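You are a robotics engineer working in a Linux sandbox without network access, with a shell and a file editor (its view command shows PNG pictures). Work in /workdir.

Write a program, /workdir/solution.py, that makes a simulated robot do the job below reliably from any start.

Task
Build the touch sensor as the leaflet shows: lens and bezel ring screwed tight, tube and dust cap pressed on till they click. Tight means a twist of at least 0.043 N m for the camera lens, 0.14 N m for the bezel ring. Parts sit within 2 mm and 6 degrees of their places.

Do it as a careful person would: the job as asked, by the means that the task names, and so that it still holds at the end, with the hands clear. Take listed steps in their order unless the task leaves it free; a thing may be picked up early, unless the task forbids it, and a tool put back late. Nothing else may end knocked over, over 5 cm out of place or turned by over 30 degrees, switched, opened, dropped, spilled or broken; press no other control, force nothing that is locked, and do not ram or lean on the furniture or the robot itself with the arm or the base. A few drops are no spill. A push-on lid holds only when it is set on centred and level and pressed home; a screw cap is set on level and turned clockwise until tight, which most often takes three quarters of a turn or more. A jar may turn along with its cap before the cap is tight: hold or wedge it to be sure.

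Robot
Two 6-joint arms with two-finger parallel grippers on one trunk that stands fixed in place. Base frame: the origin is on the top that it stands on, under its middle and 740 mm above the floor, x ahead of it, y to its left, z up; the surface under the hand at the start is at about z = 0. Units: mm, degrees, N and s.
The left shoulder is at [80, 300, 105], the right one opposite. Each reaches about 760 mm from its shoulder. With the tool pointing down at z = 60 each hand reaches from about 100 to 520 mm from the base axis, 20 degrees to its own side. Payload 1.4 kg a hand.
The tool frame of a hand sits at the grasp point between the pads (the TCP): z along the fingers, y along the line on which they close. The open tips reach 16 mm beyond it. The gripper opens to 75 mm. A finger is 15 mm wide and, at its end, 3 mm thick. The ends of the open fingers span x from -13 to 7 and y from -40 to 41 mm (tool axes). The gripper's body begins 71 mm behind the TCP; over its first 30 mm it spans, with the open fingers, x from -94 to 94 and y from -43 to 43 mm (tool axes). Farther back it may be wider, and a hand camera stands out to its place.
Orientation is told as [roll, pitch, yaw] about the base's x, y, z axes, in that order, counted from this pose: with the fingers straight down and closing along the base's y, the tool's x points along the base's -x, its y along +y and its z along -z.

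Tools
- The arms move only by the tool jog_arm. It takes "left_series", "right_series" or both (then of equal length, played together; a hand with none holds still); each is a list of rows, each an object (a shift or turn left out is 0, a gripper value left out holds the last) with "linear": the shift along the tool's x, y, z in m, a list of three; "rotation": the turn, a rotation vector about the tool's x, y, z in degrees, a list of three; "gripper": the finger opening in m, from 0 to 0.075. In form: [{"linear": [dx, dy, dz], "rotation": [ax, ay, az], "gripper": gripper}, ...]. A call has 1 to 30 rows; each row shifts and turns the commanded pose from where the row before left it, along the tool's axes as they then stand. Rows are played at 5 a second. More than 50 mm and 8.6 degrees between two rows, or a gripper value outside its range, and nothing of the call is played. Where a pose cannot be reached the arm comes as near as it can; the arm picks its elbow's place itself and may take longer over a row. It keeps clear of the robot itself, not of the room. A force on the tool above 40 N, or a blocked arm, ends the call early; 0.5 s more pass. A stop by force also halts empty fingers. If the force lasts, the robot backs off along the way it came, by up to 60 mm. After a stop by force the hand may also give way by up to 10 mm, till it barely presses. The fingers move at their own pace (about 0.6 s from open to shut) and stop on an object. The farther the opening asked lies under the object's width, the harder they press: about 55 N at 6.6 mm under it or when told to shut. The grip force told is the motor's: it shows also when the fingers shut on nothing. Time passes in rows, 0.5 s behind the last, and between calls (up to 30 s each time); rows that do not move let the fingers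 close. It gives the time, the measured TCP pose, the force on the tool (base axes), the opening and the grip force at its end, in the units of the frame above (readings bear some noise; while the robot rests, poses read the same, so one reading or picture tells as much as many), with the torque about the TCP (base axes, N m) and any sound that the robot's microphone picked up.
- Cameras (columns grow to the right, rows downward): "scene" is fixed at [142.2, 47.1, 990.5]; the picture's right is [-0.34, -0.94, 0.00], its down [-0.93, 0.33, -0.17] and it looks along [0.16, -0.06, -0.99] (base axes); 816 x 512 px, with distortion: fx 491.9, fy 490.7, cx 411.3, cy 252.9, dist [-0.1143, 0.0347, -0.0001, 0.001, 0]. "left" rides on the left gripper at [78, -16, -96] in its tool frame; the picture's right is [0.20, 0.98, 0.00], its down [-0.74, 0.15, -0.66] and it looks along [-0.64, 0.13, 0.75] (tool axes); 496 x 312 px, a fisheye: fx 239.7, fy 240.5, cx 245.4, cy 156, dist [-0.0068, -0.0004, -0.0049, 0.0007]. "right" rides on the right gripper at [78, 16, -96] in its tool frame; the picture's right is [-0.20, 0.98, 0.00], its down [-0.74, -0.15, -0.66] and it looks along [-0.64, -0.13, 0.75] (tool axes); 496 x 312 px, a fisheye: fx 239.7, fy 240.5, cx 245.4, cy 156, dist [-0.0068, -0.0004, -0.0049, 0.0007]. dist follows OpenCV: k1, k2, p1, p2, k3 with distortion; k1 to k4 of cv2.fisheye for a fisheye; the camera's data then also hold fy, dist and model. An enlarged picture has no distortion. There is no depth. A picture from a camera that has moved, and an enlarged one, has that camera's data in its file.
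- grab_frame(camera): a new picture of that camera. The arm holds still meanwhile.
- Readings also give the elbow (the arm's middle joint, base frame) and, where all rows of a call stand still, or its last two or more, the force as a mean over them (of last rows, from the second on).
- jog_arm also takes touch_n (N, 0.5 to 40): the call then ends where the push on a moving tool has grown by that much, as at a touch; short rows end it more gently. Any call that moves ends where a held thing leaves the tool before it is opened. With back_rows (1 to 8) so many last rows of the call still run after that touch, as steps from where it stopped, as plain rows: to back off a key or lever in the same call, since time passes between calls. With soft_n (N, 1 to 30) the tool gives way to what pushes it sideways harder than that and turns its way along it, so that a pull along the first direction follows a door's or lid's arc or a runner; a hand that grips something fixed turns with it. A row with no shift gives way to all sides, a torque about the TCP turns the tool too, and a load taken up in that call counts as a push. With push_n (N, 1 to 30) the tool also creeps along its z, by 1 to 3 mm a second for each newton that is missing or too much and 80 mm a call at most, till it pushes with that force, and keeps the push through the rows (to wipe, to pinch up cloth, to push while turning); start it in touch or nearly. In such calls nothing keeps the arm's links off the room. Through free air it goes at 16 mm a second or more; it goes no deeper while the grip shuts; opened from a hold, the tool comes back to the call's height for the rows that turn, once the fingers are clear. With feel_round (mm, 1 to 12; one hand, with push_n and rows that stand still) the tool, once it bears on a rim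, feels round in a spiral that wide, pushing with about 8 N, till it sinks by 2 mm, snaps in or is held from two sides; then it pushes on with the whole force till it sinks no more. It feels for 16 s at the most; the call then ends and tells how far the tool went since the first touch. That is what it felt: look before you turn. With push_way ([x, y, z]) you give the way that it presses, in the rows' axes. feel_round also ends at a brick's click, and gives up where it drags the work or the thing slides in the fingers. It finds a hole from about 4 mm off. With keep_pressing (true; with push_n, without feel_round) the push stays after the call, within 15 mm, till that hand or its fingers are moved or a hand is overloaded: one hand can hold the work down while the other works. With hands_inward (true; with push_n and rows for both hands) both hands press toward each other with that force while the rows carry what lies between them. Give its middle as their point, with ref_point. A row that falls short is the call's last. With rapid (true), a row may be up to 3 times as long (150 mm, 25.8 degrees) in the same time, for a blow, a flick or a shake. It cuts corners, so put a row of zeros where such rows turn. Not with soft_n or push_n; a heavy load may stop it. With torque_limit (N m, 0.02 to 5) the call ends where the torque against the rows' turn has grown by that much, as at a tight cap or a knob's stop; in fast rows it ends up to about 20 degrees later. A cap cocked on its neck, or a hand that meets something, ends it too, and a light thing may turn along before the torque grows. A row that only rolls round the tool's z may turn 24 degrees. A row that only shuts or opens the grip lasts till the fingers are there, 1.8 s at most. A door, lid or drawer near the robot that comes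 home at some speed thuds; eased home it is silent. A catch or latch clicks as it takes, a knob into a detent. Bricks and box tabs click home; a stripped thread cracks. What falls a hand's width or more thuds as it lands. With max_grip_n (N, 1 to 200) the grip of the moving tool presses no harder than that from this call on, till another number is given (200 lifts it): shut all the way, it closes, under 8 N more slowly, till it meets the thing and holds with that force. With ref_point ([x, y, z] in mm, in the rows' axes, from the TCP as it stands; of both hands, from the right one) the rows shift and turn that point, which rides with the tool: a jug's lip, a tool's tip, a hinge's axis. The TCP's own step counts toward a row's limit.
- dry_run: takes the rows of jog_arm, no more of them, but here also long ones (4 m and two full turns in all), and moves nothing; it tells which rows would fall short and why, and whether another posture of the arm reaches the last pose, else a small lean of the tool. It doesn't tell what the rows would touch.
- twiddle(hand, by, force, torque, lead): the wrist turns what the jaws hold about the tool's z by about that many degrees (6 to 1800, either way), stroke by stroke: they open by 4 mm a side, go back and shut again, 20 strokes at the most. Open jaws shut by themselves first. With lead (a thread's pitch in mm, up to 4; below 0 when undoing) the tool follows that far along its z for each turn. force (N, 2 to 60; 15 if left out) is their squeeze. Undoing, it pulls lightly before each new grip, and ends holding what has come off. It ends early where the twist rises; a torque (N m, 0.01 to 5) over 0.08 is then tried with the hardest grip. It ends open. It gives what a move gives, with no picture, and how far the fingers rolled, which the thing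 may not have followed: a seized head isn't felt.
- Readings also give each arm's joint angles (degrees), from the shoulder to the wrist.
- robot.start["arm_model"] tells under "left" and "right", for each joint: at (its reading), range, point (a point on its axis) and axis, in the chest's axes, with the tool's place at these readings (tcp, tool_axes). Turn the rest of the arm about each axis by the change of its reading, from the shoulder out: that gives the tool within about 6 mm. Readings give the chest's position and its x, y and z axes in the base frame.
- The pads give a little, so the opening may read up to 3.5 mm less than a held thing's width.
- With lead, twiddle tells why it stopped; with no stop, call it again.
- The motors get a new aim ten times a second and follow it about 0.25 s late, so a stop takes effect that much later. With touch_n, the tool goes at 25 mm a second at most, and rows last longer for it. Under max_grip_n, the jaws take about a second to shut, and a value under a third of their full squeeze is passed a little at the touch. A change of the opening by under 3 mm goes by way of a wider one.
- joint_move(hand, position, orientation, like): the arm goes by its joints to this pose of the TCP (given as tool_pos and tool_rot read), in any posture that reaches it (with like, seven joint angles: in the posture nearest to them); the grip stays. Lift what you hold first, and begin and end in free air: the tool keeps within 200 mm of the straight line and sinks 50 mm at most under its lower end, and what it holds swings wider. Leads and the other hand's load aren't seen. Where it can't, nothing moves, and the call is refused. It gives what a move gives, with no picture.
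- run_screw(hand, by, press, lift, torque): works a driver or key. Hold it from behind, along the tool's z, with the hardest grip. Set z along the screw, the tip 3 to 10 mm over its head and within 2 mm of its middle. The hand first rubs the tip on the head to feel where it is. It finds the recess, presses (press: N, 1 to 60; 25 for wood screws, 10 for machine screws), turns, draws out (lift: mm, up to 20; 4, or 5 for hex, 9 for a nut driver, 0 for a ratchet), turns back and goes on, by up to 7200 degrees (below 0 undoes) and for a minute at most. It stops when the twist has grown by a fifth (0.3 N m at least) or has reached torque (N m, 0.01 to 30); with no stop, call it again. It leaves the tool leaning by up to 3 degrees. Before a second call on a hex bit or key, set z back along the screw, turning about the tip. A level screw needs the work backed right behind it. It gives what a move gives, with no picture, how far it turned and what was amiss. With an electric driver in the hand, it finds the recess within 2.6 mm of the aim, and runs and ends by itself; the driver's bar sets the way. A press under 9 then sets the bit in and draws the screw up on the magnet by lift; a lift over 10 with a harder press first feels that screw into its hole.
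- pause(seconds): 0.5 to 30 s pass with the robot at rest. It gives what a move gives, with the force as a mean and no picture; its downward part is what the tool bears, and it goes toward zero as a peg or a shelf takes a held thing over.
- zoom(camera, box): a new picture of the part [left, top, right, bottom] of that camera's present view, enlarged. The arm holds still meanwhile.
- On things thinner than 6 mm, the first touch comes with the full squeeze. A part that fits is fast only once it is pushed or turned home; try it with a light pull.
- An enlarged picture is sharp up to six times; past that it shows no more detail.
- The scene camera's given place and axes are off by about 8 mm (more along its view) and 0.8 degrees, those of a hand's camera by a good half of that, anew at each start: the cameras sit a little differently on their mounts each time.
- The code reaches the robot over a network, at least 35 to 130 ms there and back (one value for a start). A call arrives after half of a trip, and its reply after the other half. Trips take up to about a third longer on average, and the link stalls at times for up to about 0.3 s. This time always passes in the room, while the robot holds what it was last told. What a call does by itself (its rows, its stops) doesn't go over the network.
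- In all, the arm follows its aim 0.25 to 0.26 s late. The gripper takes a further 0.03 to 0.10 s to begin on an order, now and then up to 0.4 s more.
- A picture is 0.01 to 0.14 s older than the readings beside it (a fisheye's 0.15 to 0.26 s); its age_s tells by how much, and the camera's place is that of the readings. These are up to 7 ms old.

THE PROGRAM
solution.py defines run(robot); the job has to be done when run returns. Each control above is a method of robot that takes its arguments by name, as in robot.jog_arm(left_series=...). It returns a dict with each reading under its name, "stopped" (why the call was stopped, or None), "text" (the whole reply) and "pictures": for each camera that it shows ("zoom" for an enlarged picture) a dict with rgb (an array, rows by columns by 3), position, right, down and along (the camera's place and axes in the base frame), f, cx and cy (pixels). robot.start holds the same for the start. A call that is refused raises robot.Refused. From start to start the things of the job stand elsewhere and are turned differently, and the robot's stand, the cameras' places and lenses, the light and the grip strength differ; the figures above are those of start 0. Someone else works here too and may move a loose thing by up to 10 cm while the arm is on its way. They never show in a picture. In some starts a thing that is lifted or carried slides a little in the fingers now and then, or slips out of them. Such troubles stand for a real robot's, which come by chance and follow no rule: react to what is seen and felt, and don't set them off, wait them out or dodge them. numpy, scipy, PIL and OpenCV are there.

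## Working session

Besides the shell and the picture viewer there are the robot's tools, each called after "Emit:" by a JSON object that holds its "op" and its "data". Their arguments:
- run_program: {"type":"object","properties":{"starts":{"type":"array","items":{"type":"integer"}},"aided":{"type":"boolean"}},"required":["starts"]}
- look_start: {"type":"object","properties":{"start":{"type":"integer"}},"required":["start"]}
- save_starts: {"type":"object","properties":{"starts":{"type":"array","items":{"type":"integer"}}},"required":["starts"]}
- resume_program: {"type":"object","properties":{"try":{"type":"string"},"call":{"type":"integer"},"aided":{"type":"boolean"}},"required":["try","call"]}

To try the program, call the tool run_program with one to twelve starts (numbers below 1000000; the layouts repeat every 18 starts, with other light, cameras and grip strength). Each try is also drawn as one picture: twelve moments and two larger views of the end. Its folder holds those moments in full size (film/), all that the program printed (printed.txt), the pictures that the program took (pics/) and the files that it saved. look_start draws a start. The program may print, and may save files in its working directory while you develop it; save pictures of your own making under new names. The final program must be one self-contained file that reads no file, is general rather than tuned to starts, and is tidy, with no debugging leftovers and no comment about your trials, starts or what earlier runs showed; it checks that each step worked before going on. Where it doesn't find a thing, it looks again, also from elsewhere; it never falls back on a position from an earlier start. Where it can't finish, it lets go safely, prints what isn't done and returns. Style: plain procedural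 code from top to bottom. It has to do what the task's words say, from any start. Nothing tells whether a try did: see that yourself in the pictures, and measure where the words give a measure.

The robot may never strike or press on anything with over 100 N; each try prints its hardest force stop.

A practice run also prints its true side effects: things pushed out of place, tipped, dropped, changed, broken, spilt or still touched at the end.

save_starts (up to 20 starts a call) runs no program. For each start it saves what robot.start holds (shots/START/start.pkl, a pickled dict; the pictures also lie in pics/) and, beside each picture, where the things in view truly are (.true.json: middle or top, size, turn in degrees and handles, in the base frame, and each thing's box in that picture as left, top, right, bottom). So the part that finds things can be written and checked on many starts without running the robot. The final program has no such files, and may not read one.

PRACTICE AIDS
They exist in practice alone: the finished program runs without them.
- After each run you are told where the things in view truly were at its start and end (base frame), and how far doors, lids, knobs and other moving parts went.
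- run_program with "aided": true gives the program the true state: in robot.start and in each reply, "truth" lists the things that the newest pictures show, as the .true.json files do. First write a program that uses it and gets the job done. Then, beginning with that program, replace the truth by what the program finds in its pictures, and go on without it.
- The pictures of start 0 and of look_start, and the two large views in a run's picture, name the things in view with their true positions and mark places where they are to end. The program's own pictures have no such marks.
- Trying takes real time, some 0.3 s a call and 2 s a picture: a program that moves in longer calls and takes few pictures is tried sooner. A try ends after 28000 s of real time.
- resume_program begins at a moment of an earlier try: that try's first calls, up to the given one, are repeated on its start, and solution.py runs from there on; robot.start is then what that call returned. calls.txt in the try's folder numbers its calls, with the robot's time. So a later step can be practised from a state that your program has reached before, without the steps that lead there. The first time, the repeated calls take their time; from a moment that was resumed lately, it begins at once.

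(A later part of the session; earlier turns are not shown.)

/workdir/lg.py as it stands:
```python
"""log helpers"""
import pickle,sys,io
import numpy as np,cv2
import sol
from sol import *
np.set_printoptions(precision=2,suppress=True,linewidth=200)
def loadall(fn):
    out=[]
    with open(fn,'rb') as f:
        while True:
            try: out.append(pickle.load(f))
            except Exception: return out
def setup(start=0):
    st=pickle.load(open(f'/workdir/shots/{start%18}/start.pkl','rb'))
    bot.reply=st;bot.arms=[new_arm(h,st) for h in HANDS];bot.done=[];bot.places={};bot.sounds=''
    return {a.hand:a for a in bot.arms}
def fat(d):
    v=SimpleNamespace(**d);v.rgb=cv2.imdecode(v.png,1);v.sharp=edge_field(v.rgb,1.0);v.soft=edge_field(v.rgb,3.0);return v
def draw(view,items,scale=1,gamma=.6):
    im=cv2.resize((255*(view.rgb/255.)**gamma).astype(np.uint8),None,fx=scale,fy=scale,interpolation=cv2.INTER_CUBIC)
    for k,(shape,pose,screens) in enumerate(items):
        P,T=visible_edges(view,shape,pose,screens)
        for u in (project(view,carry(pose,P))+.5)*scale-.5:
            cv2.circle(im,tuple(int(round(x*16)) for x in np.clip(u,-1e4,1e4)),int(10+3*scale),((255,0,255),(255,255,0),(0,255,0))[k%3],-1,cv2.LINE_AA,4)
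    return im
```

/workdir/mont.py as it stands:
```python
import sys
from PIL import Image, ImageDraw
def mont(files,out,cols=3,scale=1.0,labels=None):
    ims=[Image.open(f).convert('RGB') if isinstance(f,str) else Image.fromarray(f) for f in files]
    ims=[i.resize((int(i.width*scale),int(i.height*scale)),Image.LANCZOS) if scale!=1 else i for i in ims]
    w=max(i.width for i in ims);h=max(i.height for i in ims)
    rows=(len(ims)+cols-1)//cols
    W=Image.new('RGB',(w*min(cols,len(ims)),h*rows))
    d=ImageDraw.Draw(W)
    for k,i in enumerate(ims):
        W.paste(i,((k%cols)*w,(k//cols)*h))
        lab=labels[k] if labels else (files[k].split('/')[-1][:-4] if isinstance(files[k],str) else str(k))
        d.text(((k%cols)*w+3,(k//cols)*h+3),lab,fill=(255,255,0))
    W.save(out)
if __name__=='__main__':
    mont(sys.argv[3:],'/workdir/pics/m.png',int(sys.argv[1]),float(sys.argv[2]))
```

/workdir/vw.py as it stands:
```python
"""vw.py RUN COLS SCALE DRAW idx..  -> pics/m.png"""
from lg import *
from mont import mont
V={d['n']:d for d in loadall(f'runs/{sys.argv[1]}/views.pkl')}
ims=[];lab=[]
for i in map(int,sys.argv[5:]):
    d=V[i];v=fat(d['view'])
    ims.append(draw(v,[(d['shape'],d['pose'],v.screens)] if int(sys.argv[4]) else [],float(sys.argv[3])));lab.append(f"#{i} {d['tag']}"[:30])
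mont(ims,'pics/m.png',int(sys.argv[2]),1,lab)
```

```bash
cd /workdir && awk '$1>=409 && $1<=431' runs/017_start8/out.txt | cut -c1-170; echo; awk '$1>=577 && $1<=606' runs/017_start9/out.txt | cut -c1-260; echo;  awk '$1>=1060 && $1<=2646' runs/017_start9/out.txt | cut -c1-150 | awk 'NR%12==0' | head -30
```

```text
409 recognise foot 12 [ 1.1 -0.3 -1.1 -0.2 -0.   0.1] 0.59 #53 | rel 0.0,0.0 z12 y-142 t0 F 159,16 y-4
409 mark foot [ 0.  -0.5]  | rel 0.0,0.0 z12 y-142 t0 F 159,16 y-4
409 inspect tube [-0.  0.  1.] 0.81 0.34 #54 | rel 0.0,0.0 z12 y-142 t0 F 159,16 y-4
409 ===== ring  | 354,266 z0 y75 t0 F 159,16 y-4
409 foot spot [159.5  14.3] 0 [160.  16.] 3.01 100.00  | 354,266 z0 y75 t0 F 159,16 y-4
409 grasp ring left cost 2.12 twist 0.00 lean 0 True  | 354,266 z0 y75 t0 F 159,16 y-4
417 recognise ring 14 [-0.1  7.  -1.7  0.7  0.1 -0. ] 0.66 #55 | 354,266 z0 y75 t0 F 159,16 y-4
420 recognise ring 8 [ 0.4 -1.4 -0.6 -0.2 -0.1  0. ] 0.64 #56 | 354,266 z0 y75 t0 F 159,16 y-4
422 recognise ring 5 [-0.1 -0.7  0.3  0.1  0.2  0. ] 0.63 #57 | 354,266 z0 y75 t0 F 159,16 y-4
428 settled 5 [ 1.1 -1.2 -8.  -0.5 -0.2 -0.1]  | 354,266 z0 y75 t0 F 159,16 y-4
430 closed ring 0.00  | 354,266 z0 y75 t0 F 159,16 y-4
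430 PRINT ring: the fingers missed the ring  | 354,266 z0 y75 t0 F 159,16 y-4

577 recognise foot 12 [-0.9  0.3  0.   0.1  0.3 -0.1] 0.62 #76 | rel 0.0,0.0 z55 y165 t0 F 240,-20 y58
577 mark foot [ 1.5 -0.5]  | rel 0.0,0.0 z55 y165 t0 F 240,-20 y58
577 inspect ring [-0.1 -0.  -0.2] 0.60 0.61 #77 | rel 0.0,0.0 z55 y165 t0 F 240,-20 y58
577 ===== disc  | 189,-228 z0 y-132 t0 F 240,-20 y58
577 foot spot [229.4 -13.3] 0 [228. -24.] 3.07 85.55  | 189,-228 z0 y-132 t0 F 240,-20 y58
589 NOTE dry_run ["right hand would fall short: row 25 (row 25: the arm would meet the robot's body; short by 13.0 mm and 0.0 degrees; no clear posture reaches the last pose from here; it d"]  | 189,-228 z0 y-132 t0 F 240,-20 y58
589 NOTE dry_run ["right hand would fall short: row 25 (row 25: the arm would meet the robot's body; short by 14.0 mm and 0.0 degrees; no clear posture reaches the last pose from here; it d"]  | 189,-228 z0 y-132 t0 F 240,-20 y58
589 NOTE dry_run ["right hand would fall short: row 26 (row 26: the arm would meet the robot's body; short by 10.0 mm and 0.0 degrees; no clear posture reaches the last pose from here; it d"]  | 189,-228 z0 y-132 t0 F 240,-20 y58
589 NOTE dry_run ["right hand would fall short: row 16 (row 16: the arm would meet the robot's body; short by 13.0 mm and 0.0 degrees; no clear posture reaches the last pose from here; it d"]  | 189,-228 z0 y-132 t0 F 240,-20 y58
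589 grasp disc right cost 2.34 twist 0.00 lean 0 False  | 189,-228 z0 y-132 t0 F 240,-20 y58
589 grasp disc right cost 2.36 twist -16.00 lean 0 True  | 189,-228 z0 y-132 t0 F 240,-20 y58
597 recognise disc 14 [  8.1 -11.4  -5.4   1.9  -1.5   0. ] 0.70 #78 | 189,-228 z0 y-132 t0 F 240,-20 y58
601 recognise disc 8 [ 0.6 -2.8  0.5  0.2 -0.5 -0. ] 0.65 #79 | 189,-228 z0 y-132 t0 F 240,-20 y58
603 recognise disc 5 [-0.3  0.4  0.6  0.3 -0.1  0. ] 0.63 #80 | 189,-228 z0 y-132 t0 F 240,-20 y58
604 NOTE jog_arm ["right hand out of reach, approached as far as the arm can: row 1 (row 1: the arm would meet the robot's body; short by 7.0 mm and 2.0 degrees)"]  | 189,-228 z0 y-132 t0 F 240,-20 y58
604 PRINT disc: a move fell short  | 189,-228 z0 y-132 t0 F 240,-20 y58

1084 candidate foot [ 356. -630.] 0.25  | rel 0.1,-1.4 z116 y178 t2 F 335,-320 y42
1132 recognise foot 12 [ -6.3 -11.4  -2.3   0.    0.  -89.3] 0.15 #152 | rel -2.0,-2.2 z86 y178 t3 F 312,-316 y42
1176 held bezel [-0.1 -0.   0.  -0.1  0.1  0. ] 0.62 #159 | rel 0.7,-2.1 z109 y180 t3 F 349,-326 y44
1204 scene foot [  56. -232.] 0.68 False  | rel -1.5,-1.7 z87 y116 t2 F 162,-522 y-21
1235 scene foot [2. 2.] 0.49 False  | rel -0.7,-0.7 z88 y-179 t2 F 311,-319 y45
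1284 recognise foot 14 [  3.2   0.9  13.5  -1.3   1.2 -78.5] 0.25 #174 | rel -0.6,-1.3 z87 y116 t1 F 159,-521 y-20
1303 candidate foot [388. 238.] 0.30  | rel -0.9,-0.3 z90 y116 t1 F 159,-523 y-20
1352 candidate foot [490. 170.] 0.31  | rel -0.9,-0.3 z91 y116 t1 F 159,-524 y-20
1380 recognise foot 14 [ 2.8 -7.6 -7.   0.3 -0.3 89.7] 0.18 #189 | rel -1.3,0.6 z92 y117 t1 F 159,-524 y-20
1444 recognise foot 14 [-5.4  2.7  0.7 -0.3  0.3 24. ] 0.17 #195 | rel 3.0,0.2 z116 y133 t3 F 211,-476 y-4
1476 recognise foot 12 [-10.8   1.6  -3.3  -0.1   0.  -70.6] 0.18 #201 | rel -0.6,-1.3 z87 y118 t1 F 160,-522 y-19
1531 recognise foot 14 [  0.8  -2.   17.1  -1.6   0.5 -23.7] 0.25 #207 | rel -0.6,-1.3 z84 y119 t1 F 158,-522 y-18
1546 candidate foot [508. -46.] 0.31  | rel -1.0,-0.3 z87 y119 t1 F 158,-524 y-18
1594 candidate foot [  52. -322.] 0.47  | rel -1.3,0.6 z90 y119 t1 F 158,-526 y-18
1609 candidate foot [-74. 164.] 0.26  | rel -1.0,-0.3 z90 y118 t1 F 158,-526 y-18
1673 candidate foot [ 354. -334.] 0.45  | rel -4.5,0.2 z82 y-158 t4 F 199,-467 y66
1690 candidate foot [ 234. -446.] 0.26  | rel 2.9,1.2 z117 y133 t3 F 211,-477 y-3
1748 scene foot [ 48. 242.] 0.68 False  | rel -0.7,-0.7 z85 y-179 t1 F 310,-318 y45
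1782 gauge [ 4.2  2.6 75. ] [ 4.3 -6.4  0.  -0.7  0.1  3.8] 0.31 #244 | rel 1.4,-0.1 z97 y-173 t1 F 333,-322 y51
1812 recognise foot 14 [  5.3   0.5   3.2   0.   -0.  -75.8] 0.06 #252 | rel -0.8,2.1 z130 y180 t2 F 352,-335 y43
1839 recognise foot 12 [14.  -2.1 -6.3  0.  -0.2  3.1] 0.20 #257 | rel -0.7,-1.2 z87 y119 t1 F 158,-521 y-17
1902 candidate foot [426. 178.] 0.29  | rel -0.7,-1.2 z86 y119 t1 F 158,-520 y-17
1938 recognise foot 14 [ 17.6 -10.5   3.1   2.   -0.5 -42.4] 0.21 #266 | rel -1.0,-0.3 z89 y119 t1 F 158,-523 y-18
1974 recognise foot 14 [  3.9  -5.3  10.3  -1.    0.7 -59. ] 0.23 #271 | rel -1.0,-0.3 z91 y119 t1 F 158,-524 y-18
2019 candidate foot [ 62. 358.] 0.47  | rel -1.0,-0.3 z92 y119 t2 F 158,-524 y-18
2060 candidate foot [ 188. -476.] 0.37  | rel -4.9,1.1 z80 y-157 t5 F 200,-466 y66
2080 candidate foot [   2. -680.] 0.25  | rel 1.1,-0.9 z115 y133 t2 F 213,-478 y-3
2144 recognise foot 12 [  2.9 -11.2  -0.7  -0.    0.  -89.4] 0.14 #293 | rel -0.7,-0.7 z87 y-178 t1 F 311,-318 y46
2178 recognise foot 14 [ -8.2  -9.5  -7.6  -0.1  -0.3 -47.9] 0.12 #298 | rel -1.0,-0.3 z88 y119 t1 F 158,-522 y-17
2222 candidate foot [186.   6.] 0.33  | rel -2.2,0.3 z90 y119 t2 F 159,-524 y-18
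```

```bash
cd /workdir && grep -h "#" runs/016_start3/out.txt | awk '$1>=68 && $1<120' | cut -c1-150; grep -h "#" runs/017_start4/out.txt | awk '$1>=101 && $1<150' | cut -c1-150 | head; python3 - <<'E'
from lg import *
V=loadall('runs/017_start4/views.pkl');print(V[-1]['truth']['camera board'])
E
```

```text
79 recognise board 12 [-0.3  0.3  6.9  0.  -0.  10.3] 0.46 #13 | 310,-198 z0 y10 t180 F 297,-57 y21
88 recognise board 14 [-1.8 -1.2 12.8 -0.6  0.6  0.6] 0.48 #14 | 310,-198 z0 y10 t180 F 297,-57 y21
92 recognise board 8 [ 0.5  0.3 -0.2 -0.3 -0.2  0.1] 0.47 #15 | 310,-198 z0 y10 t180 F 297,-57 y21
94 recognise board 5 [-0.1  0.3  0.3  0.1  0.1 -0. ] 0.45 #16 | 310,-198 z0 y10 t180 F 297,-57 y21
107 recognise board 14 [ 0.7 -0.7  0.2 -0.  -0.1 -0.2] 0.49 #17 | 310,-198 z0 y10 t180 F 297,-57 y21
110 recognise board 8 [ 0.5 -0.5 -0.7 -0.  -0.2 -0.2] 0.45 #18 | 310,-198 z0 y10 t180 F 297,-57 y21
112 recognise board 5 [-0.2 -0.2  0.5 -0.1 -0.1 -0.1] 0.38 #19 | 310,-198 z0 y10 t180 F 297,-57 y21
113 recognise board 12 [-1.8  1.9  4.1  0.   0.  20.4] 0.41 #17 | 200,81 z-1 y21 t25 F 137,86 y-1
123 recognise board 14 [ 7.3  7.7 -8.3  0.5  0.3 -1.2] 0.33 #18 | 200,81 z-1 y21 t25 F 137,86 y-1
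123 recognise board 14 [ 5.1  2.1 -8.4  0.4 -0.  -1.2] 0.33 #19 | 200,81 z-1 y21 t25 F 137,86 y-1
139 recognise board 12 [ 0.9  0.2  4.6  0.   0.  20.4] 0.41 #20 | 200,81 z-1 y21 t25 F 137,86 y-1
149 recognise board 14 [ 4.   6.5  0.1 -0.   0.2  0.6] 0.30 #21 | 200,81 z-1 y21 t25 F 137,86 y-1
149 recognise board 14 [ 5.2  2.4 -8.   0.4  0.2 -1.6] 0.33 #22 | 200,81 z-1 y21 t25 F 137,86 y-1
{'name': 'camera board', 'centre': [200.0, 81.0, 15.0], 'size': [36.0, 20.0, 16.0], 'yaw': 21.0, 'tilt': 25, 'foot_top_z': [-1.0, 31.0]}
```

```bash
cd /workdir && python3 vw.py 016_start3 3 0.7 0 13 14 16 && cp pics/m.png pics/m1.png && python3 vw.py 017_start4 3 0.7 0 17 18 21 && python3 -c "
import cv2,numpy as np
a,b=cv2.imread('pics/m1.png'),cv2.imread('pics/m.png');w=max(a.shape[1],b.shape[1]);p=lambda x:np.pad(x,((0,0),(0,w-x.shape[1]),(0,0)))
cv2.imwrite('pics/m.png',np.vstack([p(a),p(b)]))"; ls runs/009_start6 runs/009_start8 | head -30; ls *.py
```

```text
runs/009_start6:
calls.txt
film
film.png
log.pkl
out.txt
pics
printed.txt
solution.py
views.pkl

runs/009_start8:
calls.txt
film
film.png
log.pkl
out.txt
pics
printed.txt
solution.py
views.pkl
ba.py
build.py
bundle.py
c1.py
c2.py
c3.py
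c4.py
c5.py
cal.py
d1.py
d2.py
d3.py
dev.py
dv.py
e1.py
ed.py
ex.py
ex2.py
ex3.py
f1.py
f2.py
f3.py
f4.py
f5.py
j2.py
j3.py
j4.py
j5.py
jl.py
kin.py
lay.py
lg.py
models.py
mont.py
plot.py
sm.py
sol.py
solution.py
t1.py
t10.py
t2.py
t3.py
t4.py
t7.py
tr.py
undef.py
v1.py
v2.py
v3.py
v4.py
v5.py
v6.py
vis.py
vw.py
```

View /workdir/pics/m.png

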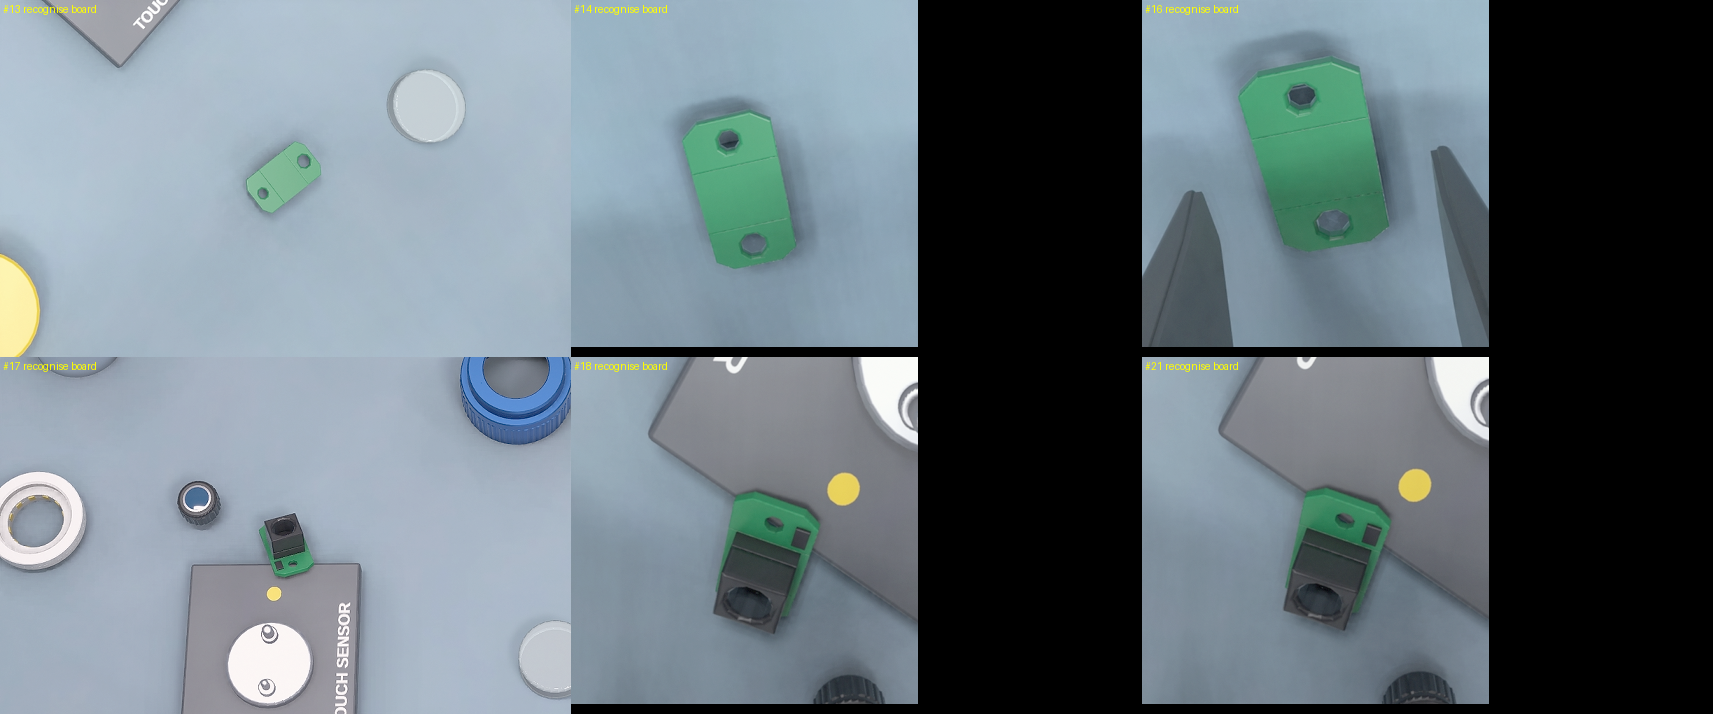

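```bash
cd /workdir && cat v6.py | head -30; python3 - <<'E'
from lg import *
for r in ('009_start6','009_start8'):
    V=loadall(f'runs/{r}/views.pkl');print(r,len(V));print([ (i,d.get('tag') if isinstance(d,dict) else d[0]) for i,d in enumerate(V)])
E
```

```text
import sys
from ex import *
L=loadall(sys.argv[1]+'/views.pkl');ims=[];lab=[]
for i in map(int,sys.argv[4:]):
    d=L[i];v=fat(d['view']);items=[]
    if 'pose' in d: items.append((SHAPES[d['name']],d['pose'],[v.fingers]))
    if 'foot' in d: items.append((stack_shape(d['done']),d['foot'],[v.fingers]+([(SHAPES[d['name']],d['pose'])] if 'pose' in d else [])))
    ims.append(draw(v,items if sys.argv[3]=='1' else [],1));lab.append(f"{i} {d['tag']} {d['name']}")
mont(ims,'pics/m.png',int(sys.argv[2]),1,lab)
009_start6 57
[(0, 'cal0'), (1, 'cal1'), (2, 'cal2'), (3, 'cal3'), (4, 'cal0'), (5, 'cal1'), (6, 'cal2'), (7, 'cal3'), (8, 'far'), (9, 'far'), (10, 'near'), (11, 'at'), (12, 'shut'), (13, 'held'), (14, 'side0'), (15, 'side1'), (16, 'side2'), (17, 'far'), (18, 'near'), (19, 'at'), (20, 'shut'), (21, 'held'), (22, 'side0'), (23, 'side1'), (24, 'side2'), (25, 'far'), (26, 'near'), (27, 'at'), (28, 'shut'), (29, 'held'), (30, 'side0'), (31, 'side1'), (32, 'side2'), (33, 'far'), (34, 'near'), (35, 'at'), (36, 'shut'), (37, 'held'), (38, 'side0'), (39, 'side1'), (40, 'side2'), (41, 'far'), (42, 'near'), (43, 'at'), (44, 'shut'), (45, 'held'), (46, 'side0'), (47, 'side1'), (48, 'side2'), (49, 'far'), (50, 'near'), (51, 'at'), (52, 'shut'), (53, 'held'), (54, 'side0'), (55, 'side1'), (56, 'side2')]
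009_start8 37
[(0, 'cal0'), (1, 'cal1'), (2, 'cal2'), (3, 'cal3'), (4, 'cal0'), (5, 'cal1'), (6, 'cal2'), (7, 'cal3'), (8, 'far'), (9, 'near'), (10, 'at'), (11, 'shut'), (12, 'held'), (13, 'side0'), (14, 'side1'), (15, 'side2'), (16, 'far'), (17, 'near'), (18, 'at'), (19, 'shut'), (20, 'held'), (21, 'side0'), (22, 'side1'), (23, 'side2'), (24, 'far'), (25, 'near'), (26, 'at'), (27, 'shut'), (28, 'held'), (29, 'side0'), (30, 'side1'), (31, 'side2'), (32, 'far'), (33, 'near'), (34, 'at'), (35, 'shut'), (36, 'held')]
```

```bash
cd /workdir && python3 - <<'E'
from lg import *
from mont import mont
ims=[];lab=[]
for r,idx in (('009_start6',(16,24,32,40,48,56)),('009_start8',(15,23,31))):
    V=loadall(f'runs/{r}/views.pkl')
    for i in idx:
        d=V[i];v=d['view'];rgb=cv2.imdecode(v['png'],1) if 'png' in v else v['rgb']
        ims.append(cv2.resize((255*(rgb/255.)**.6).astype(np.uint8),(330,330)));lab.append(f"{i} {d.get('name')}")
mont(ims,'pics/m.png',5,1,lab)
E
```

```text
(no output)
```

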